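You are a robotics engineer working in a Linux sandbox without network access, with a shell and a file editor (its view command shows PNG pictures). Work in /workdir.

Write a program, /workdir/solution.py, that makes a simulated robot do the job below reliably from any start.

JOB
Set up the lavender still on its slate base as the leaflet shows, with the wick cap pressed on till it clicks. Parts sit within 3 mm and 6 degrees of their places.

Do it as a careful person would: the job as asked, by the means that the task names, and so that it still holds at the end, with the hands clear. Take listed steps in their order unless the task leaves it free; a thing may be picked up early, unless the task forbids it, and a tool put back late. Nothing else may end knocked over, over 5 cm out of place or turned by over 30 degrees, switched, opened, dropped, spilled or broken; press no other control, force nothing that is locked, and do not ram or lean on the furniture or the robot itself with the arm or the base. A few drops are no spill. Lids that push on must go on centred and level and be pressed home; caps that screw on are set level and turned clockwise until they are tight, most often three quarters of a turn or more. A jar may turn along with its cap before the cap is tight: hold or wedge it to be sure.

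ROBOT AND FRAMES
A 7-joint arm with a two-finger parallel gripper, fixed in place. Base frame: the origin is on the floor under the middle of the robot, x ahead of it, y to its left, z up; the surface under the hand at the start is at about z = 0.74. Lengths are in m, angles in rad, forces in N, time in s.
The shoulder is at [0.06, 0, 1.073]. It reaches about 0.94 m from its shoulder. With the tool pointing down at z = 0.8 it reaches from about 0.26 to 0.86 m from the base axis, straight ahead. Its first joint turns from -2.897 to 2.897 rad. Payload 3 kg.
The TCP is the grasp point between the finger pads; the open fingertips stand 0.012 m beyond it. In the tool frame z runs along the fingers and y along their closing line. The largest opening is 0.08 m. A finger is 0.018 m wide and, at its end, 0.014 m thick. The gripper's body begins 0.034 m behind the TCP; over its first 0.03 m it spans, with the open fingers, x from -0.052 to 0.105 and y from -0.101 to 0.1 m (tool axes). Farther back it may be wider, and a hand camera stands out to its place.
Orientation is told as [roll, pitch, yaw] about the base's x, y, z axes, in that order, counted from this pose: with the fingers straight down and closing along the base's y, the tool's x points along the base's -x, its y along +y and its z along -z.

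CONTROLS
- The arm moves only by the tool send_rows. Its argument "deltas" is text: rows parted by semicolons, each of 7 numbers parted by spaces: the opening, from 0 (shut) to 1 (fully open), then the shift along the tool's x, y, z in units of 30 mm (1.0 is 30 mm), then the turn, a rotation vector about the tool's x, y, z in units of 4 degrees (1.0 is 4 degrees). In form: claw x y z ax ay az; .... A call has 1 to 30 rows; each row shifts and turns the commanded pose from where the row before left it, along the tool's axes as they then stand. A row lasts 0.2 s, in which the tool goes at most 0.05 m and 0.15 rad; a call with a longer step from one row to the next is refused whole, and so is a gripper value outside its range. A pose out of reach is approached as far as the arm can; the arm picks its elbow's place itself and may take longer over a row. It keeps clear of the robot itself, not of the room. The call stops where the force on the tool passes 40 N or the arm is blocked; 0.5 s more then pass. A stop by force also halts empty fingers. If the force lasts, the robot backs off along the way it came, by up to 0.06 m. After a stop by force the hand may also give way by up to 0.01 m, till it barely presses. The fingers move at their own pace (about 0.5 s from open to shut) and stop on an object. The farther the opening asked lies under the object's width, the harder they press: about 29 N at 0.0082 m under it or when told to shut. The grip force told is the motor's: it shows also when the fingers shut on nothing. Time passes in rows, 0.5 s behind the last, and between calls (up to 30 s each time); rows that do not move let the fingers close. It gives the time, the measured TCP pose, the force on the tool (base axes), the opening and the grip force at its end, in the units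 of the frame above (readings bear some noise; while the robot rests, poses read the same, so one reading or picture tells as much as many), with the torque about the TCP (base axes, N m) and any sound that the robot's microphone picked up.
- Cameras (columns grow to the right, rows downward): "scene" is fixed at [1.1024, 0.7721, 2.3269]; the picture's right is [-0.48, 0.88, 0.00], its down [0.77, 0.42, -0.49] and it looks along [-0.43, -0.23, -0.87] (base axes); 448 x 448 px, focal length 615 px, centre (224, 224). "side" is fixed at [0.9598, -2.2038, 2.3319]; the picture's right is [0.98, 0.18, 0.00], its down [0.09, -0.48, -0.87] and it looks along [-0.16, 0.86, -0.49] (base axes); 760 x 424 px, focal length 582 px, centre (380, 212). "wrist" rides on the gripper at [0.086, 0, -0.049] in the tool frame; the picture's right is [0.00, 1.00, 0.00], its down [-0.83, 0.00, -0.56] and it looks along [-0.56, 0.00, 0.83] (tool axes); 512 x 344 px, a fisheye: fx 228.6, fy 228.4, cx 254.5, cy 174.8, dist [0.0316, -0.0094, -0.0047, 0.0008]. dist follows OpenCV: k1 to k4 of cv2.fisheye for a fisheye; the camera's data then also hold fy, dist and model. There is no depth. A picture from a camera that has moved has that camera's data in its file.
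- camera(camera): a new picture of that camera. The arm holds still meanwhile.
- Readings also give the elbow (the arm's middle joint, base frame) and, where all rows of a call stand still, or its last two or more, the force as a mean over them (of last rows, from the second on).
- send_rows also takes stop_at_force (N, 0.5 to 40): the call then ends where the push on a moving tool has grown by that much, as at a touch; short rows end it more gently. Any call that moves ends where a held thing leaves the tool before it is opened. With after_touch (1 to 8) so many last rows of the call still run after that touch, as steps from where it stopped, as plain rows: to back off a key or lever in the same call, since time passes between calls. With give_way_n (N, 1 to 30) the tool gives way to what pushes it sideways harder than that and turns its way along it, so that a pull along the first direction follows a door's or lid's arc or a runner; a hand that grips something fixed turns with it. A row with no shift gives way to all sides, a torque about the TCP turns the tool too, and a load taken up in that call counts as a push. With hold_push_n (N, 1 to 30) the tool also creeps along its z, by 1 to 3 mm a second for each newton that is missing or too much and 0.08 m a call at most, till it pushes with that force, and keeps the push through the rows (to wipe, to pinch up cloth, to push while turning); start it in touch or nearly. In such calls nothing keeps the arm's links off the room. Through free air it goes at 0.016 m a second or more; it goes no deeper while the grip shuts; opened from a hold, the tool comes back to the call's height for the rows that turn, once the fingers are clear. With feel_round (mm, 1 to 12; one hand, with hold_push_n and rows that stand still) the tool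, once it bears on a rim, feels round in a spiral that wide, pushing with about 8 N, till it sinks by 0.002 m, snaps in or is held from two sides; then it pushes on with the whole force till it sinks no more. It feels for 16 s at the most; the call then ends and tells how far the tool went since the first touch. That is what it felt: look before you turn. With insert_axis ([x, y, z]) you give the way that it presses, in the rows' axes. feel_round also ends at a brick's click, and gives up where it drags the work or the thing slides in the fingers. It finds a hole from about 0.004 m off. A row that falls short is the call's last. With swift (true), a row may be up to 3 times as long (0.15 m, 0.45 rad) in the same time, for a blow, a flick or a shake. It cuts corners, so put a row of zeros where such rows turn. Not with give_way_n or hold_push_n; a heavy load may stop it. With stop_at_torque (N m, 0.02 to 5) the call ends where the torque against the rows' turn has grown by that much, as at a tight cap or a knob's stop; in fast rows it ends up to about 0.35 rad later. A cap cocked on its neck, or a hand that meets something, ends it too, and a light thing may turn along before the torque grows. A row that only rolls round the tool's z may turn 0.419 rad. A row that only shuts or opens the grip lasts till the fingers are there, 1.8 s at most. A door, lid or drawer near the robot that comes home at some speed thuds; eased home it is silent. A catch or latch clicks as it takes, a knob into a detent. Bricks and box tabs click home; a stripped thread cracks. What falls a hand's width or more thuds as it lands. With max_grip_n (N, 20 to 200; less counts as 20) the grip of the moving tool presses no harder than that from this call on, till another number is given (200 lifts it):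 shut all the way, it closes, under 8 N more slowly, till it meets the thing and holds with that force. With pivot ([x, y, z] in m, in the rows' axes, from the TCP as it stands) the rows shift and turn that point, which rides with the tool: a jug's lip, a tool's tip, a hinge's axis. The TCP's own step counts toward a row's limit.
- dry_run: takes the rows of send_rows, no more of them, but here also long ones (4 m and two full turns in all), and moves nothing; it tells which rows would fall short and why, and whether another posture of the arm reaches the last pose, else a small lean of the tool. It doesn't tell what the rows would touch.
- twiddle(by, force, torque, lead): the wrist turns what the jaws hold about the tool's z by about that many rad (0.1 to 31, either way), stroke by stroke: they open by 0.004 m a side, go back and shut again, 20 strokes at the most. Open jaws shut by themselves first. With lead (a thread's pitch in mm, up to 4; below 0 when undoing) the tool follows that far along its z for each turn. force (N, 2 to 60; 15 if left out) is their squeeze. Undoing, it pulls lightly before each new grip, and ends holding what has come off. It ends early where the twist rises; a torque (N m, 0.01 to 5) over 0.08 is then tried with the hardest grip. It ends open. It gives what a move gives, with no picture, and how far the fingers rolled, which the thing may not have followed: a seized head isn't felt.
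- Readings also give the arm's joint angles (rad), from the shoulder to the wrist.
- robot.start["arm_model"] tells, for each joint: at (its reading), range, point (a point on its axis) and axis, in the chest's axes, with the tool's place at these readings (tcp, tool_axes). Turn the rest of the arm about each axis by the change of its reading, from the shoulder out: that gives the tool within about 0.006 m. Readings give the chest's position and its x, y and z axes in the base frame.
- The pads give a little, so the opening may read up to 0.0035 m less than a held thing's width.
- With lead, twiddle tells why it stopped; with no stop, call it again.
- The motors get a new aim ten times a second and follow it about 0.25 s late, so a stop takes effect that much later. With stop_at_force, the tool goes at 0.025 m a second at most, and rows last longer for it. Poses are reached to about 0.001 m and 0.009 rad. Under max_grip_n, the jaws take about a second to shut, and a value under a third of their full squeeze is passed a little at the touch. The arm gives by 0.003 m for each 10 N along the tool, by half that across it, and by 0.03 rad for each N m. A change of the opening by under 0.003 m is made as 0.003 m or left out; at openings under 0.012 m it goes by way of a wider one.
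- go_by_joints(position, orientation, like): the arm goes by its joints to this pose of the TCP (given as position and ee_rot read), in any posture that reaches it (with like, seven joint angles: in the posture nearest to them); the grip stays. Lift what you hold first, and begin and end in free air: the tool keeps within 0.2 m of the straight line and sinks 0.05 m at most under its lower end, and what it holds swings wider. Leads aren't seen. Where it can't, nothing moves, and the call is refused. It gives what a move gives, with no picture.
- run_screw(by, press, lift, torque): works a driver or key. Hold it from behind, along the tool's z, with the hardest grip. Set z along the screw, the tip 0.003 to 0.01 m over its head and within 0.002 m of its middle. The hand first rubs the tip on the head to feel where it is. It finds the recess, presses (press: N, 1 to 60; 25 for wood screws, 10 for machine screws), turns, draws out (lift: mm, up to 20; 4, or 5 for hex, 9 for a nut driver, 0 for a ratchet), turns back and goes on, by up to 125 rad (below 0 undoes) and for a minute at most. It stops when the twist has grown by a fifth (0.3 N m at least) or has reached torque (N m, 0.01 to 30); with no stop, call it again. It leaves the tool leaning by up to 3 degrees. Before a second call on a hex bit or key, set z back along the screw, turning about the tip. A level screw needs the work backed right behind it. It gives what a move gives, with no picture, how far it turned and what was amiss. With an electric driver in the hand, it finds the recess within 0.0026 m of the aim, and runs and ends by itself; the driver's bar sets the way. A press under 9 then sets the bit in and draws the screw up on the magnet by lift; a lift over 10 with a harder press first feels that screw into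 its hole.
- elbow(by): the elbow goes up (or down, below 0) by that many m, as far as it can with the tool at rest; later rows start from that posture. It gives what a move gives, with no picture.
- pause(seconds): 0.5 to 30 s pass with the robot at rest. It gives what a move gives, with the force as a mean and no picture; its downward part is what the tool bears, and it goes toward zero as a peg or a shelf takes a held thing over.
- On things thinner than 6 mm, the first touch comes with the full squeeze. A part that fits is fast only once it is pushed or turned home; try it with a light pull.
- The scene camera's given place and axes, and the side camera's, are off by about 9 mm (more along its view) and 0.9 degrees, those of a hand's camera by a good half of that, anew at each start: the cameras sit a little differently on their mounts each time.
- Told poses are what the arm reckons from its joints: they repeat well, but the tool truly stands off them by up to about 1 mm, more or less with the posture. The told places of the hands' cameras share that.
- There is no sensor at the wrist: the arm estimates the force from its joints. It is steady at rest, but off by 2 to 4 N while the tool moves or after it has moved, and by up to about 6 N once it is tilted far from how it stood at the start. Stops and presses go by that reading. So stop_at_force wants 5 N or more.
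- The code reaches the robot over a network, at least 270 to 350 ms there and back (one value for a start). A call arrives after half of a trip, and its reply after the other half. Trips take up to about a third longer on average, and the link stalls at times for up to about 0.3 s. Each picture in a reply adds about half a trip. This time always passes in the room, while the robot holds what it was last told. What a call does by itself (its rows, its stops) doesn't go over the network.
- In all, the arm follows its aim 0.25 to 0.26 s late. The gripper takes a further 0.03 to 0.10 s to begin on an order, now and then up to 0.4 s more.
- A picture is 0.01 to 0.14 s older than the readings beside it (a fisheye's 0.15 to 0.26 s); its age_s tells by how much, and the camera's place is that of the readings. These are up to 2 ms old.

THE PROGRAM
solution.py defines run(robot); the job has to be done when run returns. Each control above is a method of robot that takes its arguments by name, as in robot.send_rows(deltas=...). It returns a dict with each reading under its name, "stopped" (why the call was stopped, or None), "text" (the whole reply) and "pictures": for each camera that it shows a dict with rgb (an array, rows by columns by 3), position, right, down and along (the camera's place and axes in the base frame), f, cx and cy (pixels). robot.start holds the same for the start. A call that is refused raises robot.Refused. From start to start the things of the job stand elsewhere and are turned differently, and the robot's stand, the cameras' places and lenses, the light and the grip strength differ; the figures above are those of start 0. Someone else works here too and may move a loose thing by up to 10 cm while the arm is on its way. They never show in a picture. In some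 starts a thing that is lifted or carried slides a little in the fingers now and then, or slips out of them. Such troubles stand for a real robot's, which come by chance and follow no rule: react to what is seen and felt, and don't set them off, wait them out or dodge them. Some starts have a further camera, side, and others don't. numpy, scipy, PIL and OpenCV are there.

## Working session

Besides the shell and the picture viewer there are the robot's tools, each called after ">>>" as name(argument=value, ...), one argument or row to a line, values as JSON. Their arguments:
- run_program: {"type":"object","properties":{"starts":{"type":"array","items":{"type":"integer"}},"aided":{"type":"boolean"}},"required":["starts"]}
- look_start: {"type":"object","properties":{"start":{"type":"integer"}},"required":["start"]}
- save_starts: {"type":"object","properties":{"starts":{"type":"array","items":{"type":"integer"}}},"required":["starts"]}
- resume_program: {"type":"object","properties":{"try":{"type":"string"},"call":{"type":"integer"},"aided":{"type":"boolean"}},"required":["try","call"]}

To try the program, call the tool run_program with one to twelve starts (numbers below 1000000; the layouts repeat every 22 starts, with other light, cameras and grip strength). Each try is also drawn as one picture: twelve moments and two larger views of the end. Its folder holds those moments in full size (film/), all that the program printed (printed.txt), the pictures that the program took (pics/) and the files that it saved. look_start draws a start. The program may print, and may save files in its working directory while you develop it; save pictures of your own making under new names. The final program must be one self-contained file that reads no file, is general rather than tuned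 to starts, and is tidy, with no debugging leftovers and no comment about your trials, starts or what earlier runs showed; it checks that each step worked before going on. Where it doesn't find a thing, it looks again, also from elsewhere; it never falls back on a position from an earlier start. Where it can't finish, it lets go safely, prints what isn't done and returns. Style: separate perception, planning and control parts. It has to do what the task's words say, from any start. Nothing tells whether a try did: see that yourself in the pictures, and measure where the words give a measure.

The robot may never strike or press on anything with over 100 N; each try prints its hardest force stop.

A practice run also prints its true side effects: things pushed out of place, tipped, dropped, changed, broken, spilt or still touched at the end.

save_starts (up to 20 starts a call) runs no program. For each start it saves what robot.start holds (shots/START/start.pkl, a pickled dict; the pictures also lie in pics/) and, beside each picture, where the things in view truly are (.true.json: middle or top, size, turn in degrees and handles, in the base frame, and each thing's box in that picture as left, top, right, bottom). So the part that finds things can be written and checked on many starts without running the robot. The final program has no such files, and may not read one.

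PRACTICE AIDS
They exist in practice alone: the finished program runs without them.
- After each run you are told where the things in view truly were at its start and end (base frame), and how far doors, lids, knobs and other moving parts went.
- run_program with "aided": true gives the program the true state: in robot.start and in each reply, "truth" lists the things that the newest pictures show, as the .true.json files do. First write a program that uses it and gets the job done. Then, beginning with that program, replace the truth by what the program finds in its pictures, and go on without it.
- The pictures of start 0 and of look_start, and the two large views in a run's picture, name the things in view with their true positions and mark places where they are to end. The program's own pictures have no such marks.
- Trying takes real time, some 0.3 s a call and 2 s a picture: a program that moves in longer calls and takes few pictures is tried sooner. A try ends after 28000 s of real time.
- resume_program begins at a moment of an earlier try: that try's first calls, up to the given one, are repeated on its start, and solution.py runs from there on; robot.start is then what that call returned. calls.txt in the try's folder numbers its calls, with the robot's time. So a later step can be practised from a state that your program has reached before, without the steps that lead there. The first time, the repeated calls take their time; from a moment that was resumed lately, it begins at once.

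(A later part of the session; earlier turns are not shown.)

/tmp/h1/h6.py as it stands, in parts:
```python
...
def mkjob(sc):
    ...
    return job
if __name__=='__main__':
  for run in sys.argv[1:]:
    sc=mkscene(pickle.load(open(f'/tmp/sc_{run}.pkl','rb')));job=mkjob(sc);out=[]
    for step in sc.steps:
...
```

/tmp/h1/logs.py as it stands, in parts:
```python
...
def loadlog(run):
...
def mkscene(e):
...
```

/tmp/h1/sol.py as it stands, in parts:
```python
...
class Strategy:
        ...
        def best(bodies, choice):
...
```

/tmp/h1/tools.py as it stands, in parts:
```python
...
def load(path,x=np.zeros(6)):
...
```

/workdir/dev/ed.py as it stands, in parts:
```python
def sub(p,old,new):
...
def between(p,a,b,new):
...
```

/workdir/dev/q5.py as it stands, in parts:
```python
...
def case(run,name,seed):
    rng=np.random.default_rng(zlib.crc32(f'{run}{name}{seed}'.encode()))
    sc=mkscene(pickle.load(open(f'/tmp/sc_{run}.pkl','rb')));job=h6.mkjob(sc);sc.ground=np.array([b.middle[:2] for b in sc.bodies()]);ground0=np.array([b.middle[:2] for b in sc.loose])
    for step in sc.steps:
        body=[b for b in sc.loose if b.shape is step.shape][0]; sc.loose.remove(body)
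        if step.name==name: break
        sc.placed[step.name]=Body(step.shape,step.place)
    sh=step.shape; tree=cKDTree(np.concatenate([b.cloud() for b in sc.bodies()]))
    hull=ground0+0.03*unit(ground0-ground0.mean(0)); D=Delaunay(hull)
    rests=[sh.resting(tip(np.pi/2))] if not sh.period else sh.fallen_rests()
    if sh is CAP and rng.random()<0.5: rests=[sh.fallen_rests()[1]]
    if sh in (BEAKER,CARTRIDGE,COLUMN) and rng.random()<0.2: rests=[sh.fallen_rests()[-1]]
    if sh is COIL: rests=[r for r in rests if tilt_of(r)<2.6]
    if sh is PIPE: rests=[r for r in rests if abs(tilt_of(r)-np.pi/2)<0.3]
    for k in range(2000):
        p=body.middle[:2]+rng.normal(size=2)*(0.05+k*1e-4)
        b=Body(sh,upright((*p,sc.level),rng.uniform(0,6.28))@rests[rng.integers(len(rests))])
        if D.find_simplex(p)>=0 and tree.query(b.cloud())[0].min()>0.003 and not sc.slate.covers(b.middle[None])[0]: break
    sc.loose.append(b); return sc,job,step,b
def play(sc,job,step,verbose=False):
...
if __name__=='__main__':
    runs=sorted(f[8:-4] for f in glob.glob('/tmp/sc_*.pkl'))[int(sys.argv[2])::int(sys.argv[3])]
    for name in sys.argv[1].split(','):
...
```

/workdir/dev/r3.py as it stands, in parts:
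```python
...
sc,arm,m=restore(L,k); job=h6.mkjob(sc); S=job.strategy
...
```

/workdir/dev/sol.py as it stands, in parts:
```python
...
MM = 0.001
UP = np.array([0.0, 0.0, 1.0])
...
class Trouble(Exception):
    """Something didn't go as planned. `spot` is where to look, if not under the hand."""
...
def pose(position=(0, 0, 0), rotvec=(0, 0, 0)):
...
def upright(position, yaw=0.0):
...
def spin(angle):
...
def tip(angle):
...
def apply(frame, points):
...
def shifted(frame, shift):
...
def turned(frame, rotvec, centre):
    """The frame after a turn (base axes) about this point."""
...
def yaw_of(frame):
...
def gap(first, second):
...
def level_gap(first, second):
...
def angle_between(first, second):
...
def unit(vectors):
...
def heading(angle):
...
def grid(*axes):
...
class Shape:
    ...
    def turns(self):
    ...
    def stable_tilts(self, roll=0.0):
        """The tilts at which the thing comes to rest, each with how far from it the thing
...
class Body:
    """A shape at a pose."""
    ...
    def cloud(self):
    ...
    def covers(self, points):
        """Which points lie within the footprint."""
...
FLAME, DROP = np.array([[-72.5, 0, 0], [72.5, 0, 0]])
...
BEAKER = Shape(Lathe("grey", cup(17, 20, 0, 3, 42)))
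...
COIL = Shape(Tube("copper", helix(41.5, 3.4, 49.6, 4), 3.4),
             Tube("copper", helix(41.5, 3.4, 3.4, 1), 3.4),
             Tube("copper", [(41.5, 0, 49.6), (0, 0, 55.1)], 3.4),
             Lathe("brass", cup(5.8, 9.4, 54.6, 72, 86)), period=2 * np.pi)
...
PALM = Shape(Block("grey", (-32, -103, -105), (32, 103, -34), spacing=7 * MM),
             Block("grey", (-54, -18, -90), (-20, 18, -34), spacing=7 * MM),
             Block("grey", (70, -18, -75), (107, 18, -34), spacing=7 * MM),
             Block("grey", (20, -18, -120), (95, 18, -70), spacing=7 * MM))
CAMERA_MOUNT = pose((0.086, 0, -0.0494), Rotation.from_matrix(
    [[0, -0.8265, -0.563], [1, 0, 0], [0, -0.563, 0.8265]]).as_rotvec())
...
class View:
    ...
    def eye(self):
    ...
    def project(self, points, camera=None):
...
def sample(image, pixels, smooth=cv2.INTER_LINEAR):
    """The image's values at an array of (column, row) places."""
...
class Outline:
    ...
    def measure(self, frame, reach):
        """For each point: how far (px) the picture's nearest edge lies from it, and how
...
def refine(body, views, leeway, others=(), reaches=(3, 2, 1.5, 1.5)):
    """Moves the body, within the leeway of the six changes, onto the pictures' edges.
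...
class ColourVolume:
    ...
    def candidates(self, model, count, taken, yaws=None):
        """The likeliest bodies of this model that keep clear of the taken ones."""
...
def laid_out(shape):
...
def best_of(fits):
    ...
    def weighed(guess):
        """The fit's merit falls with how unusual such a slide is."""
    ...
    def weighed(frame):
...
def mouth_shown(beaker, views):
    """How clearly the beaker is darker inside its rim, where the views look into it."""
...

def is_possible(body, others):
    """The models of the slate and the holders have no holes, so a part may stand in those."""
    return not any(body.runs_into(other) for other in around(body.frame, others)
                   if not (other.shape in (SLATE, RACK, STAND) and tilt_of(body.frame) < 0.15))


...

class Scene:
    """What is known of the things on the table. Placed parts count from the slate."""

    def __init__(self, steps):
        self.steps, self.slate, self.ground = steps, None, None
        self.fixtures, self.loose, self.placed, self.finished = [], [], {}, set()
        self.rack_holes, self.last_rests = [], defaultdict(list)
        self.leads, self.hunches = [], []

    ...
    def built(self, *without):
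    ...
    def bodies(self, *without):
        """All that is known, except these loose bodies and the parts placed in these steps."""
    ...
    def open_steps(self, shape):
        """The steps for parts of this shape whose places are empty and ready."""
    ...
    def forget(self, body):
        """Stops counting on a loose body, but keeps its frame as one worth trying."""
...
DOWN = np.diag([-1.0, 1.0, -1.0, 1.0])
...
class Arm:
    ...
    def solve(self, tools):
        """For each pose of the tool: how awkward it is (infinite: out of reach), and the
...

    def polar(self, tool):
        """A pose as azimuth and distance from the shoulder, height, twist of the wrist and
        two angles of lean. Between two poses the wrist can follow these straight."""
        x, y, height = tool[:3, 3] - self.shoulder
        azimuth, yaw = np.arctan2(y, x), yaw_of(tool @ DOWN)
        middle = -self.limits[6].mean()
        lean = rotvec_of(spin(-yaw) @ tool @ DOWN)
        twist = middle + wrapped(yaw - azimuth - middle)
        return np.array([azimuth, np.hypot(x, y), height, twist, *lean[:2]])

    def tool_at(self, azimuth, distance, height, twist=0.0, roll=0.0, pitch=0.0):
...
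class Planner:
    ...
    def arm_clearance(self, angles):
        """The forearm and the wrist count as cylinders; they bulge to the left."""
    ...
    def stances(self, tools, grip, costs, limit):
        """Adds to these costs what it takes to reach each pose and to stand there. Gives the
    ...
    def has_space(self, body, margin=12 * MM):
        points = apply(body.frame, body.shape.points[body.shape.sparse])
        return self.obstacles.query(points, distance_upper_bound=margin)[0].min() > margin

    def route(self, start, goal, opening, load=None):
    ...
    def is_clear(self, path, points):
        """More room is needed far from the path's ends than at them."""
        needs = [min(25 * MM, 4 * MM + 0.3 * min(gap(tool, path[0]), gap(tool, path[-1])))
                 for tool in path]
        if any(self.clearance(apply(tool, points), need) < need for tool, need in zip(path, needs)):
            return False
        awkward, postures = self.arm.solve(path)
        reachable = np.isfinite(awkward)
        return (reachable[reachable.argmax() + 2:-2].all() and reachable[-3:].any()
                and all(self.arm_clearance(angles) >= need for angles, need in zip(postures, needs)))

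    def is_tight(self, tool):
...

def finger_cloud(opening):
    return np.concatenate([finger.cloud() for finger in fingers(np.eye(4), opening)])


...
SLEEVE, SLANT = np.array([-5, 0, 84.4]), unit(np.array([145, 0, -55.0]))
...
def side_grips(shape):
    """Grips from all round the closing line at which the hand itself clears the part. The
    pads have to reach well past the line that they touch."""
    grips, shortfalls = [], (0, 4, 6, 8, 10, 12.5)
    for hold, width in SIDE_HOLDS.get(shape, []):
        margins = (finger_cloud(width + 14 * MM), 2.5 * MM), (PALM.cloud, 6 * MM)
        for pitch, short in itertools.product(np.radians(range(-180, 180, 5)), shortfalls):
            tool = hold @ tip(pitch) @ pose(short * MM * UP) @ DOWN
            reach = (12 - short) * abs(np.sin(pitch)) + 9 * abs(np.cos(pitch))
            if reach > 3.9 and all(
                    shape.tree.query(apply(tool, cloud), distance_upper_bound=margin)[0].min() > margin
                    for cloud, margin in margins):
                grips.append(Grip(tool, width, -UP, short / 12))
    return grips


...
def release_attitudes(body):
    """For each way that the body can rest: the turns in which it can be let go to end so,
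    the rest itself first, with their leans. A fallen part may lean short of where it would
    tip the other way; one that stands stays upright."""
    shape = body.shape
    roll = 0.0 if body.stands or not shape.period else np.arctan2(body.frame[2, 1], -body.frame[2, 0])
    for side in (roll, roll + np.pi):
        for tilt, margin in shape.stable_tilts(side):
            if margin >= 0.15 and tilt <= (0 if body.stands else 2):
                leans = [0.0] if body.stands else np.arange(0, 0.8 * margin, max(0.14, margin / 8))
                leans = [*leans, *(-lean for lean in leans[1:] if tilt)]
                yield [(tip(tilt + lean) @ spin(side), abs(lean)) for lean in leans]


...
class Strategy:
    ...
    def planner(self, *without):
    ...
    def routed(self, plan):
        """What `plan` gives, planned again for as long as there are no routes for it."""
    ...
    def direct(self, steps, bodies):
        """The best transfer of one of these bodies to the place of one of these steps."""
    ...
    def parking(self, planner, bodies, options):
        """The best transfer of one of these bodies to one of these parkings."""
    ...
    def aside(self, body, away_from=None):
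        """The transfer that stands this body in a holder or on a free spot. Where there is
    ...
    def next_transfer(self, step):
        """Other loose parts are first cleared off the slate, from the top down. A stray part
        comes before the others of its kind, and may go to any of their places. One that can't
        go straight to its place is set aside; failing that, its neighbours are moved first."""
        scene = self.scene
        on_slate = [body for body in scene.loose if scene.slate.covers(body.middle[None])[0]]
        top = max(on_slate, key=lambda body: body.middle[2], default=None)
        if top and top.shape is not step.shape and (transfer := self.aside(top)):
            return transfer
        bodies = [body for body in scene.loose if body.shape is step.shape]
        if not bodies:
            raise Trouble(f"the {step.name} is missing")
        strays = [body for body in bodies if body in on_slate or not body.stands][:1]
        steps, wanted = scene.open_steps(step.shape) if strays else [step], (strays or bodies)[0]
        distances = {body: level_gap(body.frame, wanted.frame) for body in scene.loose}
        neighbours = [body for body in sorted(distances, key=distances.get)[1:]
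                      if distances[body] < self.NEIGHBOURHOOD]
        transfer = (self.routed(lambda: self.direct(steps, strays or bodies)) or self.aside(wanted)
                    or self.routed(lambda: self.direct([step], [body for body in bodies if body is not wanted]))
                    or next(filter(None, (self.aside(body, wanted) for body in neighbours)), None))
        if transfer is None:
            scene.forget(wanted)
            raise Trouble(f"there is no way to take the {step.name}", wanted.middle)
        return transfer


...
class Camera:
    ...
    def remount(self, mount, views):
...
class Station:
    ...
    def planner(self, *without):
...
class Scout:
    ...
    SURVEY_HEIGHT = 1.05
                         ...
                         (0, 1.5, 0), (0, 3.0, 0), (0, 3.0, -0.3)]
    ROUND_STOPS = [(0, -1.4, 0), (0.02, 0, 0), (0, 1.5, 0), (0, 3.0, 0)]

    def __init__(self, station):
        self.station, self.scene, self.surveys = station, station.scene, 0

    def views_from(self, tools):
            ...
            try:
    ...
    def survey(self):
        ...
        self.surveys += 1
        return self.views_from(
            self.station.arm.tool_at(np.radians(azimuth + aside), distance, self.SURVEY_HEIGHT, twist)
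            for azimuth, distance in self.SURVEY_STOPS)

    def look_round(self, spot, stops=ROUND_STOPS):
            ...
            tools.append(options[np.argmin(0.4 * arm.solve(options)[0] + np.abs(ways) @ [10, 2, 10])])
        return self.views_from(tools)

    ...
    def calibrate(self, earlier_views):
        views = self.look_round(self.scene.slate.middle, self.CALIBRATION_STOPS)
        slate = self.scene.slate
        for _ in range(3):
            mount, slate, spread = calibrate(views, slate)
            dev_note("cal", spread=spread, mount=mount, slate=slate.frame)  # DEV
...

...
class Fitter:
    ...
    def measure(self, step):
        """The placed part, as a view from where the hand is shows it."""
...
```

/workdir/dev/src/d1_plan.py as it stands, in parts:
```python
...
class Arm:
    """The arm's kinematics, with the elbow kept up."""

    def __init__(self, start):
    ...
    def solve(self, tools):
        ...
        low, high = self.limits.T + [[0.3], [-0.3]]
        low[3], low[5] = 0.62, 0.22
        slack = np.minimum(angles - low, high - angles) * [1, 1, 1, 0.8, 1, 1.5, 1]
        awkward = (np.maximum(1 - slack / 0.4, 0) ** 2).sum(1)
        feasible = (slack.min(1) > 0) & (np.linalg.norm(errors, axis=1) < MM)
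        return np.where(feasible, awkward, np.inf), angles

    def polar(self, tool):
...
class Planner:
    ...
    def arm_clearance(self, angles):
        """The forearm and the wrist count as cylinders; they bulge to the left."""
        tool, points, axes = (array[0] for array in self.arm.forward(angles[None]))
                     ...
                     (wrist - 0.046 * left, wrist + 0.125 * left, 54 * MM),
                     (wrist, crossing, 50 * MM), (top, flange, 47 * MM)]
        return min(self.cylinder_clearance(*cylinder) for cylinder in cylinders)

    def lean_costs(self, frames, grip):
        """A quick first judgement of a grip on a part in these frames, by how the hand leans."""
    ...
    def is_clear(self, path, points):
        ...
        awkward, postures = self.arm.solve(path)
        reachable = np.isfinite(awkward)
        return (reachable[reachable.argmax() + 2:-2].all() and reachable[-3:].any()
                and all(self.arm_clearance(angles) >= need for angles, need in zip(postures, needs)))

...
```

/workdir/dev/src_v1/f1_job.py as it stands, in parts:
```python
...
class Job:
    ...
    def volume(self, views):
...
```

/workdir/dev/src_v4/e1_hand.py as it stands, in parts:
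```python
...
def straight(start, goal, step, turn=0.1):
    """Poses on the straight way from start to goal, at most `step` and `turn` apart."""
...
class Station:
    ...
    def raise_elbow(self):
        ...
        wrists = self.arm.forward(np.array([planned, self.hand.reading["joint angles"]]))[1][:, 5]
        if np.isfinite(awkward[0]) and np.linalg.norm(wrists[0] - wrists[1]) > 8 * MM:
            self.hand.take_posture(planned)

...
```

```bash
cd /workdir/dev; cat q1.py; cd ../runs; for r in 017_start6 017_start14 017_start13; do echo $r; grep -n -B6 -m3 "^trouble.*slipped" $r/log.txt | cut -c1-210 | grep -v "pic " | head -16; done
```

```text
from logs import *
import os
for run in sorted(os.listdir('/workdir/runs')):
    if not os.path.exists(f'/workdir/runs/{run}/log.pkl') or int(run[:3])<12: continue
    try: L,P=loadlog(run)
    except Exception as e: print(run,'err',e); continue
    takes=sum(e['kind']=='shut' for e in L); out=[]
    for i,e in enumerate(L):
        if e['kind']=='trouble' and 'slipped' in e['what']:
            if any(x['kind']=='drop' for x in L[i-3:i]): continue
            j=max(k for k in range(i) if L[k]['kind']=='shut')
            calls=[x for x in L[j:i] if x['kind']=='call']; c0=[x for x in L[:j] if x['kind']=='call'][-1]
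            p0=np.array(c0['reading']['position']);p1=np.array(calls[-1]['reading']['position'])
            st=[x for x in L[i:] if x['kind']=='stray' and x['quality']>0.4][:1]
            s=f"{st[0].get('shape')} tilt {np.degrees(tilt_of(st[0]['body'])):.0f} moved {np.linalg.norm(st[0]['body'][:2,3]-p1[:2])*1000:.0f}" if st else '-'
            out.append(f"{e['step']}: call{len(calls)} up {1000*(p1-p0)[2]:.0f} over {1000*np.linalg.norm((p1-p0)[:2]):.0f} -> {s}")
    print(run,takes,'; '.join(out))
017_start6
87-   c69 t174.1 n1 {'stop_at_force': 8} p[0.2866, 0.4892, 0.7694] F[0.5, 1.8, 1.1] w0.0536 g0.0 
88-   c70 t176.4 n4  p[0.2861, 0.4895, 0.7696] F[0.6, 1.9, 0.8] w0.0392 g42.2 mean force: [0.59, 1.84, 0.75]
90-shut [beaker] held=[-0.1, -0.1, 28.1]/[0.3, 179.9, -0.3] shown=0.671
91-   c72 t179.6 n9  p[0.2869, 0.4897, 0.8298] F[0.5, 2.3, -0.7] w0.0392 g41.5 mean force: [0.64, 1.94, -0.8]
92-   c73 t182.6 n13  p[0.5001, 0.4537, 0.8205] F[0.5, 2.5, -0.9] w0.0 g31.4 stopped in row 9: the held thing left the tool; the commanded pose is now the measured one
93:trouble [beaker] what=a part slipped out of the fingers tool=[500.1, 453.7, 820.5]/[-157.1, 87.8, 0.2]
--
666-   c453 t935.3 n4  p[0.4513, 0.7988, 0.8246] F[0.0, 2.0, 0.2] w0.0086 g42.1 mean force: [-0.03, 2.01, 0.24]
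668-shut [pipe] held=[11.1, 31.5, 69.9]/[149.9, -2.8, -43.1] shown=0.623
669-   c455 t938.6 n9  p[0.4518, 0.7983, 0.8843] F[1.1, 2.5, -1.9] w0.0086 g41.7 mean force: [1.09, 2.58, -1.75]
670-drop [pipe] name=PIPE at=[467.2, 716.2, 973.5]/[-0.0, -0.0, -63.6] k=8 n=21
671-   c456 t941.7 n11  p[0.4806, 0.6895, 1.0453] F[-0.5, 0.9, -1.7] w0.0187 g0.0 heard: thud, thud
672:trouble [pipe] what=a part slipped out of the fingers tool=[480.6, 689.5, 1045.3]/[-119.2, 76.6, 18.1]
017_start14
151-   c139 t402.7 n4  p[0.2689, 0.3091, 0.7612] F[0.2, 0.0, 2.6] w0.0388 g22.8 mean force: [0.1, 0.0, 2.59]
153-shut [burner] held=[-2.9, -0.0, 20.3]/[-0.5, 171.7, -0.3] shown=0.688
154-   c141 t406.0 n9  p[0.2688, 0.3092, 0.8219] F[-0.7, -0.7, -0.6] w0.0388 g22.7 mean force: [-0.33, -0.48, -0.37]
155-drop [burner] name=BURNER at=[268.8, 309.1, 827.2]/[-0.0, -0.0, 60.0] k=0 n=12
156-   c142 t407.5 n3  p[0.2689, 0.3091, 0.8473] F[-0.8, 0.3, 0.2] w0.0486 g0.0 
157:trouble [burner] what=a part slipped out of the fingers tool=[268.9, 309.1, 847.3]/[86.8, -149.4, 6.5]
--
180-   c159 t456.8 n1 {'stop_at_force': 8} p[0.2677, 0.3096, 0.7697] F[0.8, 2.2, 1.9] w0.054 g0.1 
181-   c160 t458.0 n1 {'stop_at_force': 8} p[0.2694, 0.3086, 0.7614] F[-0.4, 0.3, 3.0] w0.054 g0.1 
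182-   c161 t459.7 n4  p[0.2687, 0.3083, 0.7615] F[-1.1, -0.7, 2.3] w0.0388 g22.8 mean force: [-0.92, -0.16, 2.72]
184-shut [burner] held=[-3.3, 0.4, 20.6]/[-0.1, 172.1, -0.1] shown=0.694
185-   c163 t462.8 n9  p[0.2689, 0.3087, 0.8214] F[-1.0, -0.3, -0.3] w0.0 g18.4 mean force: [-0.71, -0.18, 0.26] | stopped in row 9: the held thing left the tool; the commanded pose is now the measured one
186:trouble [burner] what=a part slipped out of the fingers tool=[268.9, 308.7, 821.4]/[86.5, -149.9, 6.0]
--
682-   c491 t1143.5 n4  p[0.4642, 0.2418, 0.7802] F[0.3, 1.0, 2.5] w0.0559 g22.3 mean force: [-0.18, 0.49, 2.12]
684-shut [column] held=[-0.6, -0.5, 39.7]/[-0.2, 179.9, -0.2] shown=0.66
017_start13
490-   c329 t669.0 n1 {'stop_at_force': 8} p[0.5399, 0.1387, 0.7874] F[-0.3, 1.0, 0.4] w0.0706 g0.1 
491-   c330 t670.2 n1 {'stop_at_force': 8} p[0.5389, 0.1386, 0.7798] F[2.1, 2.7, 1.1] w0.0706 g0.1 
492-   c331 t672.7 n4  p[0.5388, 0.1387, 0.7799] F[2.0, 2.7, 0.9] w0.0554 g40.1 mean force: [1.95, 2.56, 0.96]
494-shut [column] held=[-0.8, -0.3, 40.1]/[0.2, 179.9, -0.1] shown=0.777
495-   c333 t675.9 n9  p[0.5392, 0.1381, 0.8399] F[0.5, 1.0, -0.6] w0.0008 g0.5 mean force: [0.42, 1.09, -0.54] | stopped in row 9: the held thing left the tool; the commanded pose is now the measured one
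496:trouble [column] what=a part slipped out of the fingers tool=[539.2, 138.1, 839.9]/[18.6, -178.9, 0.0]
--
521-   c352 t729.0 n4  p[0.5385, 0.1213, 0.7799] F[-0.3, 1.7, 1.4] w0.055 g39.9 mean force: [-0.56, 1.57, 1.59]
523-shut [column] held=[0.5, -0.2, 40.4]/[-0.0, -179.8, 0.4] shown=0.791
524-   c354 t732.3 n9  p[0.5383, 0.1216, 0.8401] F[0.8, 0.1, -1.1] w0.055 g39.8 mean force: [0.47, -0.22, -1.03]
525-drop [column] name=COLUMN at=[539.4, 155.8, 917.7]/[0.0, 0.0, 15.2] k=4 n=17
526-   c355 t734.7 n7  p[0.5391, 0.157, 0.9576] F[0.6, -0.5, 0.6] w0.0647 g0.0 heard: thud
527:trouble [column] what=a part slipped out of the fingers tool=[539.1, 157.0, 957.6]/[-23.8, 178.4, -0.4]
--
623-   c421 t887.3 n4  p[0.7575, 0.2382, 0.7638] F[1.2, 0.8, 0.7] w0.0421 g40.0 mean force: [1.23, 0.84, 0.68]
625-shut [cartridge] held=[-0.2, 0.4, 24.2]/[-0.2, 180.0, -0.1] shown=0.772
```

```bash
cd /workdir/dev; timeout 550 python q1.py 2>&1 | awk 'NF>2' | cut -c1-260
```

```text
012_start6 20 flame ring: call1 up 60 over 1 -> None tilt 0 moved 37
014_start13 25 column: call5 up 34 over 522 -> COLUMN tilt 0 moved 14
014_start2 15 leg 5: call1 up 60 over 0 -> LEG tilt 90 moved 154
014_start6 29 beaker: call1 up 60 over 1 -> BEAKER tilt 0 moved 10; flame ring: call1 up 44 over 0 -> RING tilt 0 moved 47
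014_start8 24 flame ring: call2 up 108 over 67 -> RING tilt 0 moved 27; coil: call1 up 60 over 0 -> COIL tilt 0 moved 40
014_start9 21 column: call2 up 178 over 85 -> COLUMN tilt 0 moved 79
016_start13 28 flame ring: call1 up 44 over 1 -> RING tilt 0 moved 47; boiler: call2 up 113 over 73 -> BOILER tilt 0 moved 119; column: call3 up 32 over 1 -> CARTRIDGE tilt 0 moved 2
016_start6 21 beaker: call1 up 60 over 0 -> BEAKER tilt 90 moved 30
016_start8 9 beaker: call2 up 120 over 49 -> BEAKER tilt 90 moved 80
016_start9 26 flame ring: call2 up 109 over 12 -> RING tilt 0 moved 13
017_start13 18 column: call1 up 60 over 1 -> COLUMN tilt 0 moved 17
017_start14 16 burner: call1 up 60 over 0 -> BURNER tilt 0 moved 20
017_start6 19 beaker: call2 up 51 over 217 -> BEAKER tilt 0 moved 69
```

```bash
cd /workdir/dev; cat > r4.py <<'EOF'
"""a part standing up to 10 cm from where it was, at the time of its step"""
from st import *
import h6,zlib,q5
def case(run,name,seed):
    rng=np.random.default_rng(zlib.crc32(f'{run}{name}{seed}'.encode()))
    sc=mkscene(pickle.load(open(f'/tmp/sc_{run}.pkl','rb')));job=h6.mkjob(sc);sc.ground=np.array([b.middle[:2] for b in sc.bodies()]);ground0=np.array([b.middle[:2] for b in sc.loose])
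    for step in sc.steps:
        body=[b for b in sc.loose if b.shape is step.shape][0]; sc.loose.remove(body)
        if step.name==name: break
        sc.placed[step.name]=Body(step.shape,step.place)
    tree=cKDTree(np.concatenate([b.cloud() for b in sc.bodies()])[:,:2]); D=Delaunay(ground0+0.03*unit(ground0-ground0.mean(0)))
    for k in range(2000):
        b=Body(step.shape,shifted(body.frame,rng.uniform(0.04,0.1)*heading(rng.uniform(0,6.28))))
        if D.find_simplex(b.middle[:2])>=0 and tree.query(b.cloud()[:,:2])[0].min()>0.005 and not sc.slate.covers(b.middle[None])[0]: break
    sc.loose.append(b); return sc,job,step,b
if __name__=='__main__':
    runs=sorted(f[8:-4] for f in glob.glob('/tmp/sc_*.pkl'))
    for name in sys.argv[1].split(','):
        name=name.replace('_',' ');good=n=0;bad=[];t0=time.time()
        for run,seed in itertools.product(runs,range(int(sys.argv[2]))):
            sc,job,step,b=case(run,name,seed); ok,out=q5.play(sc,job,step)
            good+=ok;n+=1
            if not ok or len(out)>1: bad.append(f"{run}/{seed}:{' '.join(out)}")
        print(name,f'{good}/{n} t{time.time()-t0:.0f}',' | '.join(bad)[:500],flush=True)
EOF
export OMP_NUM_THREADS=1 OPENBLAS_NUM_THREADS=1; (timeout 570 python r4.py cartridge,column,boiler,wick_cap,burner 3 > /tmp/a.txt 2>&1 & timeout 570 python r4.py head,coil,bucket,drop_ring,beaker 3 > /tmp/b.txt 2>&1; wait); cat /tmp/a.txt /tmp/b.txt
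```

```text
cartridge 64/66 t44 013_start9/0:None | 013_start9/1:None
column 66/66 t43 
boiler 66/66 t39 
wick cap 66/66 t50 012_start6/0:COLU0>0 0>P
burner 66/66 t45 
head 66/66 t38 
coil 66/66 t45 
bucket 66/66 t45 
drop ring 65/66 t34 012_start5/2:None
beaker 65/66 t199 010_start5/2:PIPE0>0(71s) None | 012_start5/0:PIPE0>0(78s) 0>P | 013_start19/2:COLU0>0 HEAD0>0 BOIL0>0 0>P
```

```bash
cd /workdir/dev; cp -r src src_v5; cat > r5.py <<'EOF'
from ed import *
p='src/d1_plan.py'
sub(p,'''    """The arm's kinematics, with the elbow kept up."""
''','''    """The arm's kinematics, with the elbow kept up. Where the wrist has to be straighter
    than STRAIGHT_WRIST, the arm swings its elbow aside: such poses are a last resort."""

    STRAIGHT_WRIST, LAST_RESORT = 0.22, 10.0
''')
sub(p,'''        low[3], low[5] = 0.62, 0.22
        slack = np.minimum(angles - low, high - angles) * [1, 1, 1, 0.8, 1, 1.5, 1]
        awkward = (np.maximum(1 - slack / 0.4, 0) ** 2).sum(1)
        feasible = (slack.min(1) > 0) & (np.linalg.norm(errors, axis=1) < MM)
        return np.where(feasible, awkward, np.inf), angles
''','''        low[3] = 0.62
        feasible = np.all((angles > low) & (angles < high), 1) & (np.linalg.norm(errors, axis=1) < MM)
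        low[5] = self.STRAIGHT_WRIST
        slack = np.minimum(angles - low, high - angles) * [1, 1, 1, 0.8, 1, 1.5, 1]
        awkward = (np.maximum(1 - slack / 0.4, 0) ** 2).sum(1) + self.LAST_RESORT * (slack[:, 5] < 0)
        return np.where(feasible, awkward, np.inf), angles
''')
sub(p,'''        """The forearm and the wrist count as cylinders; they bulge to the left."""''','''        """The forearm and the wrist count as cylinders. They bulge to the left, or to any
        side if the wrist is straight."""''')
sub(p,'''(top, flange, 47 * MM)]
''','''(top, flange, 47 * MM)]
        if angles[5] < Arm.STRAIGHT_WRIST:
            cylinders.append((waist, wrist + 0.054 * axes[4], 135 * MM))
''')
sub(p,'''        reachable = np.isfinite(awkward)
''','''        reachable = awkward < (Arm.LAST_RESORT if awkward[-1] < Arm.LAST_RESORT else np.inf)
''')
p='src/e1_hand.py'
sub(p,"if np.isfinite(awkward[0]) and np.linalg","if awkward[0] < Arm.LAST_RESORT and np.linalg")
EOF
python r5.py; sh build.sh; python r3.py | sed -n 2p; export OMP_NUM_THREADS=1 OPENBLAS_NUM_THREADS=1; (timeout 570 python r4.py cartridge,drop_ring,beaker 3 > /tmp/a.txt 2>&1 & timeout 560 python h6.py $(head -21 /tmp/runs.txt) > /tmp/b.txt 2>&1; wait); cat /tmp/a.txt /tmp/b.txt
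```

```text
CARTRIDGE to=cartridge cost=16.0 take=[429.0, 265.0, 765.0] lean -8 set=[384.0, 462.0, 947.0] lean -8 tilt 0->0
cartridge 64/66 t58 013_start9/0:None | 013_start9/1:None
drop ring 65/66 t40 012_start5/2:None
beaker 65/66 t207 010_start5/2:PIPE0>0(81s) None | 012_start5/0:PIPE0>0(77s) 0>P | 013_start19/2:COLU0>0 0>P
008_start1 ['wick cap c4.3 l16 ', 'column c2.0 l8 ', 'cartridge c2.0 l8 ', 'head c2.7 l16 ', 'pipe c4.7 l32 ']
010_start12 ['beaker c1.2 l8 ', 'column c1.7 l8 ', 'cartridge c1.7 l8 ', 'pipe c4.4 l11 ']
010_start3 ['column c1.2 l8 ', 'pipe c1.7 l7 ']
010_start4 ['wick cap c1.8 l8 ', 'cartridge c1.6 l8 ', 'pipe c8.8 l39 ']
010_start5 ['beaker c4.1 l24 ', 'drop ring c3.0 l8 ', 'boiler c1.8 l8 ', 'pipe c8.2 l34 ']
012_start0 ['burner c2.8 l8 ', 'pipe c4.5 l22 ']
012_start10 ['burner c2.6 l16 ', 'wick cap c2.5 l8 ', 'leg 1 c2.5 l16 ', 'leg 2 c3.8 l24 ', 'boiler c1.5 l8 ', 'column c1.9 l8 ', 'cartridge c2.7 l16 ', 'head c2.1 l16 ', 'pipe c4.6 l22 ']
012_start11 ['beaker c1.3 l8 ', 'wick cap c1.9 l8 ', 'leg 4 c2.4 l16 ', 'leg 6 c2.9 l16 ', 'coil c1.3 l8 ', 'pipe c9.1 l37 ']
012_start3 ['column c1.2 l8 ', 'pipe c1.7 l7 ']
012_start5 ['beaker c4.0 l24 ', 'drop ring c3.0 l8 ', 'boiler c1.8 l8 ', 'pipe c8.2 l34 ']
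012_start6 ['wick cap c3.5 l16 ', 'cartridge c1.6 l8 ', 'pipe c9.8 l40 ']
013_start13 ['burner c1.5 l8 ', 'wick cap c1.9 l8 ']
013_start14 ['burner c2.6 l8 ', 'wick cap c6.5 l40 ', 'cartridge c1.9 l8 ', 'pipe c3.6 l17 ']
013_start15 ['burner c3.8 l16 ', 'beaker c1.2 l8 ', 'wick cap c2.7 l8 ', 'leg 1 c2.3 l16 ', 'leg 2 c3.7 l24 ', 'boiler c1.3 l8 ', 'column c1.5 l8 ', 'cartridge c2.2 l8 ', 'head c2.3 l16 ']
013_start16 ['burner c1.8 l8 ', 'beaker c1.2 l8 ', 'wick cap c2.4 l8 ', 'leg 4 c1.8 l8 ', 'leg 6 c3.1 l16 ', 'coil c1.3 l8 ', 'pipe c3.4 l15 ']
013_start17 ['beaker c1.5 l8 ', 'leg 6 c2.8 l16 ', 'cartridge c1.5 l8 ', 'head c2.3 l16 ', 'pipe c8.2 l32 ']
013_start18 ['burner c1.8 l8 ', 'beaker c1.2 l8 ', 'wick cap c3.0 l16 ', 'leg 1 c1.3 l8 ', 'leg 2 c2.6 l16 ', 'column c2.0 l8 ', 'cartridge c1.6 l8 ', 'head c1.3 l8 ']
013_start19 ['burner c1.4 l8 ', 'beaker c2.6 l16 ', 'leg 4 c4.2 l24 ', 'leg 6 c6.1 l32 ', 'coil c2.2 l16 ', 'cartridge c1.9 l8 ', 'pipe c5.5 l22 ']
013_start2 ['burner c3.0 l8 ', 'pipe c4.8 l7 ']
013_start7 ['burner c1.6 l8 ', 'beaker c2.1 l8 ', 'wick cap c1.9 l8 ', 'cartridge c3.5 l8 ']
013_start8 ['burner c1.7 l8 ', 'beaker c1.8 l8 ', 'wick cap c1.5 l8 ', 'column c2.9 l16 ', 'cartridge c2.0 l8 ', 'head c1.5 l8 ', 'pipe c2.9 l11 ']
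```

```bash
cd /workdir/dev; for f in src/[a-f]*.py; do awk -v f=$f 'length($0)>100 && $0 !~ /# DEV/ {print f":"NR": "$0}' $f; done; grep -v "# DEV" sol.py | wc
```

```text
src/b1_shapes.py:149:         return np.array([spin(angle) for angle in np.arange(0, 6.28, self.period or np.radians(12))])
src/b1_shapes.py:179:         attitudes = [(tilt, roll) for roll in rolls for tilt, _ in self.stable_tilts(roll) if tilt > 1]
src/c1_see.py:95:         before, peak, after = (array[np.arange(len(best)), best] for array in (before, peaks, after))
src/c1_see.py:140:         misses, clarity = map(np.concatenate, zip(*(o.measure(body.frame, reach) for o in outlines)))
src/c2_cal.py:9:         fitted, shown = refine(guess, [view], [5 * MM] * 3 + [0.02] * 3, reaches=(4, 3, 2, 1.5, 1.5))
src/c2_cal.py:17:         return np.concatenate([(view.project(apply(frame, points), view.tool @ mount) - pixels).ravel()
src/c3_find.py:62:         outside.append(sample(view.odds[shape.solids[0].colour], view.project(round_it[bare])) / 255)
src/c3_find.py:89:     rest.odds = {name: np.where(explained[name], odds // 3, odds) for name, odds in view.odds.items()}
src/c3_find.py:244:             for body in volume.candidates(laid_out(shape), 3 if shape.period else 12, taken + found):
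src/c4_scene.py:88:             scores += np.sqrt(np.mean(shape.colours == colour)) * (odds * facing).sum(1) / (facing.sum(1) + 1)
src/c4_scene.py:103:         fits += [weighed(fits[1][0].frame @ spin(roll)) for roll in np.arange(0.5, body.shape.period, 0.5)]
src/c4_scene.py:114:         evidence += (rim - inside - 0.12) * max(unit(view.eye - marks[0, 0]) @ beaker.frame[:3, 2], 0)
src/c4_scene.py:141:         best += sorted((fit for fit in options if is_possible(fit[0], others)), key=lambda fit: -fit[1])[:1]
src/c4_scene.py:144:         best = [(max(body, Body(BEAKER, body.frame @ flip), key=lambda way: mouth_shown(way, views)), quality)
src/c4_scene.py:199:             holders += [body.frame @ upright(72 * MM * UP, yaw - yaw_of(body.frame)) @ pose(-DROP * MM)
src/c4_scene.py:260:                    or (level_gap(other.place, step.place) < MM and other.place[2, 3] > step.place[2, 3])
src/d1_plan.py:51:             rates = np.concatenate([np.cross(axes, reached[:, None, :3, 3] - points), 0.3 * axes], 2)
src/d1_plan.py:58:         feasible = np.all((angles > low) & (angles < high), 1) & (np.linalg.norm(errors, axis=1) < MM)
src/d1_plan.py:61:         awkward = (np.maximum(1 - slack / 0.4, 0) ** 2).sum(1) + self.LAST_RESORT * (slack[:, 5] < 0)
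src/d1_plan.py:127:         return tuple(np.moveaxis((points[..., :2] / (4 * MM) + 100).clip(0, 399).astype(int), -1, 0))
src/d1_plan.py:139:         beyond = [np.abs(points @ axis) - half, np.linalg.norm(np.cross(points, axis), axis=1) - radius]
src/d1_plan.py:150:         cylinders = [(points[3], waist, 62 * MM), (waist + 0.03 * left, wrist + 0.08 * left, 48 * MM),
src/d1_plan.py:183:         palms = PALM.cloud[::12] @ tools[hopeful, :3, :3].swapaxes(1, 2) + tools[hopeful, None, :3, 3]
src/d1_plan.py:212:             taking = setting and self.stances(takes, grip, take_costs, least - min(setting.values()))
src/d1_plan.py:263:         reach = np.r_[0, np.cumsum(np.linalg.norm(np.diff(corners, axis=0) * scales, axis=1) + 1e-9)]
src/d1_plan.py:281:                 and all(self.arm_clearance(angles) >= need for angles, need in zip(postures, needs)))
src/d2_parts.py:33:             tool = pose((SLEEVE + offset * SLANT) * MM, roll * SLANT) @ tip(pitch) @ spin(yaw) @ DOWN
src/d2_parts.py:72:                     shape.tree.query(apply(tool, cloud), distance_upper_bound=margin)[0].min() > margin
src/d2_parts.py:92:     roll = 0.0 if body.stands or not shape.period else np.arctan2(body.frame[2, 1], -body.frame[2, 0])
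src/d3_choice.py:77:         onward = self.parking(planner, list(dict.fromkeys(option.rest for option in lying)), standing)
src/d3_choice.py:119:                     or self.routed(lambda: self.direct([step], [body for body in bodies if body is not wanted]))
src/e1_hand.py:44:             self.heard_click |= any(word in str(self.reading.get("heard")) for word in ("snap", "click"))
src/f1_job.py:41:             self.station.arm.tool_at(np.radians(azimuth + aside), distance, self.SURVEY_HEIGHT, twist)
src/f1_job.py:52:         ways = grid([0, 0.04, 0.08, 0.12], [0, 0.15, 0.3, 0.45], [0, -0.05, 0.05, 0.1]).reshape(-1, 3)
src/f1_job.py:54:             options = [arm.tool_at(azimuth, distance - drawn_in - off - (height + rise) * np.tan(lean),
src/f1_job.py:58:             tools.append(options[np.argmin(0.4 * arm.solve(options)[0] + np.abs(ways) @ [10, 2, 10])])
src/f1_job.py:90:             self.station.camera.remount(mount if spread < 2 else CAMERA_MOUNT, views + earlier_views)
src/f1_job.py:154:             if angle_between(expected.frame, body.frame) < 0.1 and gap(expected.frame, body.frame) < 7 * MM:
src/f1_job.py:286:         transfer = self.station.planner(step.name).transfer([part], grips, part.frame @ part.shape.turns())
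src/f1_job.py:331:             raise Trouble(f"the {step.name} sits badly", apply(self.scene.slate.frame, step.place[:3, 3]))
src/f1_job.py:369:             if fitter.transfer and fitter.transfer.body in self.scene.loose and not fitter.transfer.body.stands:
   2441   13437  117147
```

```bash
cd /workdir/dev; cat > r6.py <<'EOF'
from ed import *
p='src/b1_shapes.py'
sub(p,'''        return np.array([spin(angle) for angle in np.arange(0, 6.28, self.period or np.radians(12))])
''','''        angles = np.arange(0, 6.28, self.period or np.radians(12))
        return np.array([spin(angle) for angle in angles])
''')
sub(p,'''        attitudes = [(tilt, roll) for roll in rolls for tilt, _ in self.stable_tilts(roll) if tilt > 1]
''','''        attitudes = [(tilt, roll) for roll in rolls
                     for tilt, _ in self.stable_tilts(roll) if tilt > 1]
''')
p='src/c1_see.py'
sub(p,'''        before, peak, after = (array[np.arange(len(best)), best] for array in (before, peaks, after))
''','''        before, peak, after = np.array([before, peaks, after])[:, np.arange(len(best)), best]
''')
sub(p,'''        misses, clarity = map(np.concatenate, zip(*(o.measure(body.frame, reach) for o in outlines)))
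''','''        misses, clarity = np.concatenate([o.measure(body.frame, reach) for o in outlines], 1)
''')
p='src/c2_cal.py'
sub(p,'''        fitted, shown = refine(guess, [view], [5 * MM] * 3 + [0.02] * 3, reaches=(4, 3, 2, 1.5, 1.5))
''','''        fitted, shown = refine(guess, [view], [5 * MM] * 3 + [0.02] * 3,
                               reaches=(4, 3, 2, 1.5, 1.5))
''')
sub(p,'''        return np.concatenate([(view.project(apply(frame, points), view.tool @ mount) - pixels).ravel()
                               for view, points, pixels in sightings] + [unknown[:6] * 20])
''','''        errors = [view.project(apply(frame, points), view.tool @ mount) - pixels
                  for view, points, pixels in sightings]
        return np.r_[np.concatenate(errors).ravel(), unknown[:6] * 20]
''')
p='src/c3_find.py'
sub(p,'''        outside.append(sample(view.odds[shape.solids[0].colour], view.project(round_it[bare])) / 255)
''','''        pixels = view.project(round_it[bare])
        outside.append(sample(view.odds[shape.solids[0].colour], pixels) / 255)
''')
sub(p,'''    rest.odds = {name: np.where(explained[name], odds // 3, odds) for name, odds in view.odds.items()}
''','''    rest.odds = {name: np.where(explained[name], odds // 3, odds)
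                 for name, odds in view.odds.items()}
''')
sub(p,'''            for body in volume.candidates(laid_out(shape), 3 if shape.period else 12, taken + found):
''','''            count = 3 if shape.period else 12
            for body in volume.candidates(laid_out(shape), count, taken + found):
''')
p='src/c4_scene.py'
sub(p,'''            scores += np.sqrt(np.mean(shape.colours == colour)) * (odds * facing).sum(1) / (facing.sum(1) + 1)
''','''            weight = np.sqrt(np.mean(shape.colours == colour))
            scores += weight * (odds * facing).sum(1) / (facing.sum(1) + 1)
''')
sub(p,'''        fits += [weighed(fits[1][0].frame @ spin(roll)) for roll in np.arange(0.5, body.shape.period, 0.5)]
''','''        rolls = np.arange(0.5, body.shape.period, 0.5)
        fits += [weighed(fits[1][0].frame @ spin(roll)) for roll in rolls]
''')
sub(p,'''        evidence += (rim - inside - 0.12) * max(unit(view.eye - marks[0, 0]) @ beaker.frame[:3, 2], 0)
''','''        looking_in = max(unit(view.eye - marks[0, 0]) @ beaker.frame[:3, 2], 0)
        evidence += (rim - inside - 0.12) * looking_in
''')
sub(p,'''def is_possible(body, others):''','''def right_way_round(beaker, views):
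    """The beaker's outline is nearly the same from either end, so its mouth has to tell."""
    flipped = Body(BEAKER, beaker.frame @ turned(np.eye(4), (0, np.pi, 0), BEAKER.middle))
    return max(beaker, flipped, key=lambda way: mouth_shown(way, views))


def is_possible(body, others):''')
between(p,'''        best += sorted((fit for fit in options if is_possible''','''class Scene:''','''        options = [fit for fit in options if is_possible(fit[0], others)]
        if options:
            best.append(best_of(options))
    return [(right_way_round(body, views) if shape is BEAKER else body, quality)
            for body, quality in best]


''')
sub(p,'''            holders += [body.frame @ upright(72 * MM * UP, yaw - yaw_of(body.frame)) @ pose(-DROP * MM)
                        for body in self.built() if body.shape is COIL
                        for yaw in yaw_of(self.slate.frame) + np.radians(range(45, 316, 15))]
''','''            yaws = yaw_of(self.slate.frame) + np.radians(range(45, 316, 15))
            holders += [upright(body.frame[:3, 3] + 72 * MM * UP, yaw) @ pose(-DROP * MM)
                        for body in self.built() if body.shape is COIL for yaw in yaws]
''')
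sub(p,'''                   or (level_gap(other.place, step.place) < MM and other.place[2, 3] > step.place[2, 3])
''','''                   or (level_gap(other.place, step.place) < MM
                       and other.place[2, 3] > step.place[2, 3])
''')
p='src/d1_plan.py'
sub(p,'''            rates = np.concatenate([np.cross(axes, reached[:, None, :3, 3] - points), 0.3 * axes], 2)
''','''            levers = reached[:, None, :3, 3] - points
            rates = np.concatenate([np.cross(axes, levers), 0.3 * axes], 2)
''')
between(p,'''        feasible = np.all((angles > low)''','''    def polar(self, tool):''','''        feasible = np.all((angles > low) & (angles < high), 1)
        feasible &= np.linalg.norm(errors, axis=1) < MM
        low[5] = self.STRAIGHT_WRIST
        slack = np.minimum(angles - low, high - angles) * [1, 1, 1, 0.8, 1, 1.5, 1]
        awkward = (np.maximum(1 - slack / 0.4, 0) ** 2).sum(1)
        return np.where(feasible, awkward + self.LAST_RESORT * (slack[:, 5] < 0), np.inf), angles

''')
sub(p,'''        return tuple(np.moveaxis((points[..., :2] / (4 * MM) + 100).clip(0, 399).astype(int), -1, 0))
''','''        """Where these points lie in the map of heights."""
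        cells = (points[..., :2] / (4 * MM) + 100).clip(0, 399).astype(int)
        return cells[..., 0], cells[..., 1]
''')
sub(p,'''        beyond = [np.abs(points @ axis) - half, np.linalg.norm(np.cross(points, axis), axis=1) - radius]
''','''        beyond = [np.abs(points @ axis) - half,
                  np.linalg.norm(np.cross(points, axis), axis=1) - radius]
''')
sub(p,'''        cylinders = [(points[3], waist, 62 * MM), (waist + 0.03 * left, wrist + 0.08 * left, 48 * MM),
''','''        cylinders = [(points[3], waist, 62 * MM),
                     (waist + 0.03 * left, wrist + 0.08 * left, 48 * MM),
''')
sub(p,'''        palms = PALM.cloud[::12] @ tools[hopeful, :3, :3].swapaxes(1, 2) + tools[hopeful, None, :3, 3]
''','''        palms = PALM.cloud[::12] @ tools[hopeful, :3, :3].swapaxes(1, 2)
        palms += tools[hopeful, None, :3, 3]
''')
sub(p,'''            taking = setting and self.stances(takes, grip, take_costs, least - min(setting.values()))
''','''            if not setting:
                continue
            taking = self.stances(takes, grip, take_costs, least - min(setting.values()))
''')
sub(p,'''        reach = np.r_[0, np.cumsum(np.linalg.norm(np.diff(corners, axis=0) * scales, axis=1) + 1e-9)]
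        marks = [0.0]
''','''        lengths = np.linalg.norm(np.diff(corners, axis=0) * scales, axis=1) + 1e-9
        reach, marks = np.r_[0, np.cumsum(lengths)], [0.0]
''')
sub(p,'''        return (reachable[reachable.argmax() + 2:-2].all() and reachable[-3:].any()
                and all(self.arm_clearance(angles) >= need for angles, need in zip(postures, needs)))
''','''        if not (reachable[reachable.argmax() + 2:-2].all() and reachable[-3:].any()):
            return False
        return all(self.arm_clearance(angles) >= need for angles, need in zip(postures, needs))
''')
p='src/d2_parts.py'
sub(p,'''            tool = pose((SLEEVE + offset * SLANT) * MM, roll * SLANT) @ tip(pitch) @ spin(yaw) @ DOWN
''','''            rolled = pose((SLEEVE + offset * SLANT) * MM, roll * SLANT)
            tool = rolled @ tip(pitch) @ spin(yaw) @ DOWN
''')
sub(p,'''            if reach > 3.9 and all(
                    shape.tree.query(apply(tool, cloud), distance_upper_bound=margin)[0].min() > margin
                    for cloud, margin in margins):
''','''            if reach > 3.9 and all(keeps_off(shape.tree, apply(tool, cloud), margin)
                                   for cloud, margin in margins):
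''')
sub(p,'''    shape = body.shape
    roll = 0.0 if body.stands or not shape.period else np.arctan2(body.frame[2, 1], -body.frame[2, 0])
''','''    shape, roll = body.shape, 0.0
    if shape.period and not body.stands:
        roll = np.arctan2(body.frame[2, 1], -body.frame[2, 0])
''')
p='src/d1_plan.py'
sub(p,'''        return self.obstacles.query(points, distance_upper_bound=margin)[0].min() > margin
''','''        return keeps_off(self.obstacles, points, margin)
''')
sub(p,'''def finger_cloud(opening):''','''def keeps_off(tree, points, margin):
    return tree.query(points, distance_upper_bound=margin)[0].min() > margin


def finger_cloud(opening):''')
p='src/d3_choice.py'
sub(p,'''        onward = self.parking(planner, list(dict.fromkeys(option.rest for option in lying)), standing)
''','''        rests = list(dict.fromkeys(option.rest for option in lying))
        onward = self.parking(planner, rests, standing)
''')
between(p,'''        strays = [body for body in bodies if body in on_slate''','''        if transfer is None:
            scene.forget''','''        strays = [body for body in bodies if body in on_slate or not body.stands][:1]
        steps = scene.open_steps(step.shape) if strays else [step]
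        wanted = (strays or bodies)[0]
        twins = [body for body in bodies if body is not wanted]
        distances = {body: level_gap(body.frame, wanted.frame) for body in scene.loose}
        neighbours = [body for body in sorted(distances, key=distances.get)[1:]
                      if distances[body] < self.NEIGHBOURHOOD]
        transfer = (self.routed(lambda: self.direct(steps, strays or bodies))
                    or self.aside(wanted)
                    or self.routed(lambda: self.direct([step], twins))
                    or next(filter(None, (self.aside(body, wanted) for body in neighbours)), None))
''')
p='src/e1_hand.py'
sub(p,'''            self.heard_click |= any(word in str(self.reading.get("heard")) for word in ("snap", "click"))
''','''            heard = str(self.reading.get("heard"))
            self.heard_click |= "snap" in heard or "click" in heard
''')
p='src/f1_job.py'
sub(p,'''        return self.views_from(
            self.station.arm.tool_at(np.radians(azimuth + aside), distance, self.SURVEY_HEIGHT, twist)
            for azimuth, distance in self.SURVEY_STOPS)
''','''        arm, height = self.station.arm, self.SURVEY_HEIGHT
        return self.views_from(arm.tool_at(np.radians(azimuth + aside), distance, height, twist)
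                               for azimuth, distance in self.SURVEY_STOPS)
''')
between(p,'''        ways = grid([0, 0.04, 0.08, 0.12]''','''        return self.views_from(tools)''','''        costs = np.abs(self.MAKESHIFTS) @ [10, 2, 10]
        for drawn_in, twist, pitch in stops:
            options = []
            for rise, lean, off in self.MAKESHIFTS:
                back = drawn_in + off + (height + rise) * np.tan(lean)
                options.append(arm.tool_at(azimuth, distance - back, scene.level + height + rise,
                                           twist, -lean * np.sin(twist),
                                           pitch - lean * np.cos(twist)))
            tools.append(options[np.argmin(0.4 * arm.solve(options)[0] + costs)])
''')
sub(p,'''    ROUND_STOPS = [(0, -1.4, 0), (0.02, 0, 0), (0, 1.5, 0), (0, 3.0, 0)]
''','''    ROUND_STOPS = [(0, -1.4, 0), (0.02, 0, 0), (0, 1.5, 0), (0, 3.0, 0)]
    # Where a stop is hard to reach: higher by, leaning outward by, drawn in by.
    MAKESHIFTS = np.array(list(itertools.product(
        (0, 0.04, 0.08, 0.12), (0, 0.15, 0.3, 0.45), (0, -0.05, 0.05, 0.1))))
''')
sub(p,'''            self.station.camera.remount(mount if spread < 2 else CAMERA_MOUNT, views + earlier_views)
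''','''            camera.remount(mount if spread < 2 else CAMERA_MOUNT, views + earlier_views)
''')
sub(p,'''        slate = self.scene.slate
        for _ in range(3):
            mount, slate''','''        camera, slate = self.station.camera, self.scene.slate
        for _ in range(3):
            mount, slate''')
sub(p,'''            if angle_between(expected.frame, body.frame) < 0.1 and gap(expected.frame, body.frame) < 7 * MM:
''','''            if (angle_between(expected.frame, body.frame) < 0.1
                    and gap(expected.frame, body.frame) < 7 * MM):
''')
sub(p,'''        transfer = self.station.planner(step.name).transfer([part], grips, part.frame @ part.shape.turns())
''','''        planner = self.station.planner(step.name)
        transfer = planner.transfer([part], grips, part.frame @ part.shape.turns())
''')
sub(p,'''            raise Trouble(f"the {step.name} sits badly", apply(self.scene.slate.frame, step.place[:3, 3]))
''','''            spot = apply(self.scene.slate.frame, step.place[:3, 3])
            raise Trouble(f"the {step.name} sits badly", spot)
''')
sub(p,'''            if fitter.transfer and fitter.transfer.body in self.scene.loose and not fitter.transfer.body.stands:
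                self.scene.forget(fitter.transfer.body)
''','''            body = fitter.transfer and fitter.transfer.body
            if body in self.scene.loose and not body.stands:
                self.scene.forget(body)
''')
EOF
python r6.py; sh build.sh; grep -v "# DEV" sol.py | awk 'length($0)>100'; python r3.py | sed -n 2p;  python h6.py 012_start6 013_start14; python n1.py 016_start8 "range(3)"
```

```text
CARTRIDGE to=cartridge cost=16.0 take=[429.0, 265.0, 765.0] lean -8 set=[384.0, 462.0, 947.0] lean -8 tilt 0->0
012_start6 ['wick cap c3.5 l16 ', 'cartridge c1.6 l8 ', 'pipe c9.8 l40 ']
013_start14 ['burner c2.6 l8 ', 'wick cap c6.5 l40 ', 'cartridge c1.9 l8 ', 'pipe c3.6 l17 ']
016_start8 0 BURNER pics [18]+4 at [325. 469.] old [258, 457, 754] t0 q0.84 | new [258, 457, 754] t0 q0.84 3s
016_start8 1 BEAKER pics [28]+4 at [333. 449.] old [407, 228, 760] t90 q0.67 | new [407, 228, 760] t90 q0.67 3s
016_start8 2 BEAKER pics [32]+4 at [407. 228.] old [409, 229, 760] t90 q0.82 | new [409, 229, 760] t90 q0.82 3s
```

```bash
cd /workdir; cp dev/sol.py solution.py; cd dev; python - <<'EOF'
from logs import *
L,P=loadlog('017_start8')
t=P[-1]['truth']; print(type(t)); print(t if not isinstance(t,list) else t[:2]); print([ (len(p['truth'])) for p in P[-8:]])
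EOF
```

```text
<class 'list'>
[{'name': 'slate base', 'centre': [0.444, 0.536, 0.751], 'size': [0.3, 0.14, 0.022], 'yaw': 68.0, 'tilt': 0, 'foot_top_z': [0.74, 0.762]}, {'name': 'iron leg', 'centre': [0.424, 0.422, 0.783], 'size': [0.014, 0.014, 0.072], 'yaw': -92.0, 'tilt': 0, 'foot_top_z': [0.747, 0.819]}]
[16, 16, 16, 16, 16, 16, 16, 16]
```

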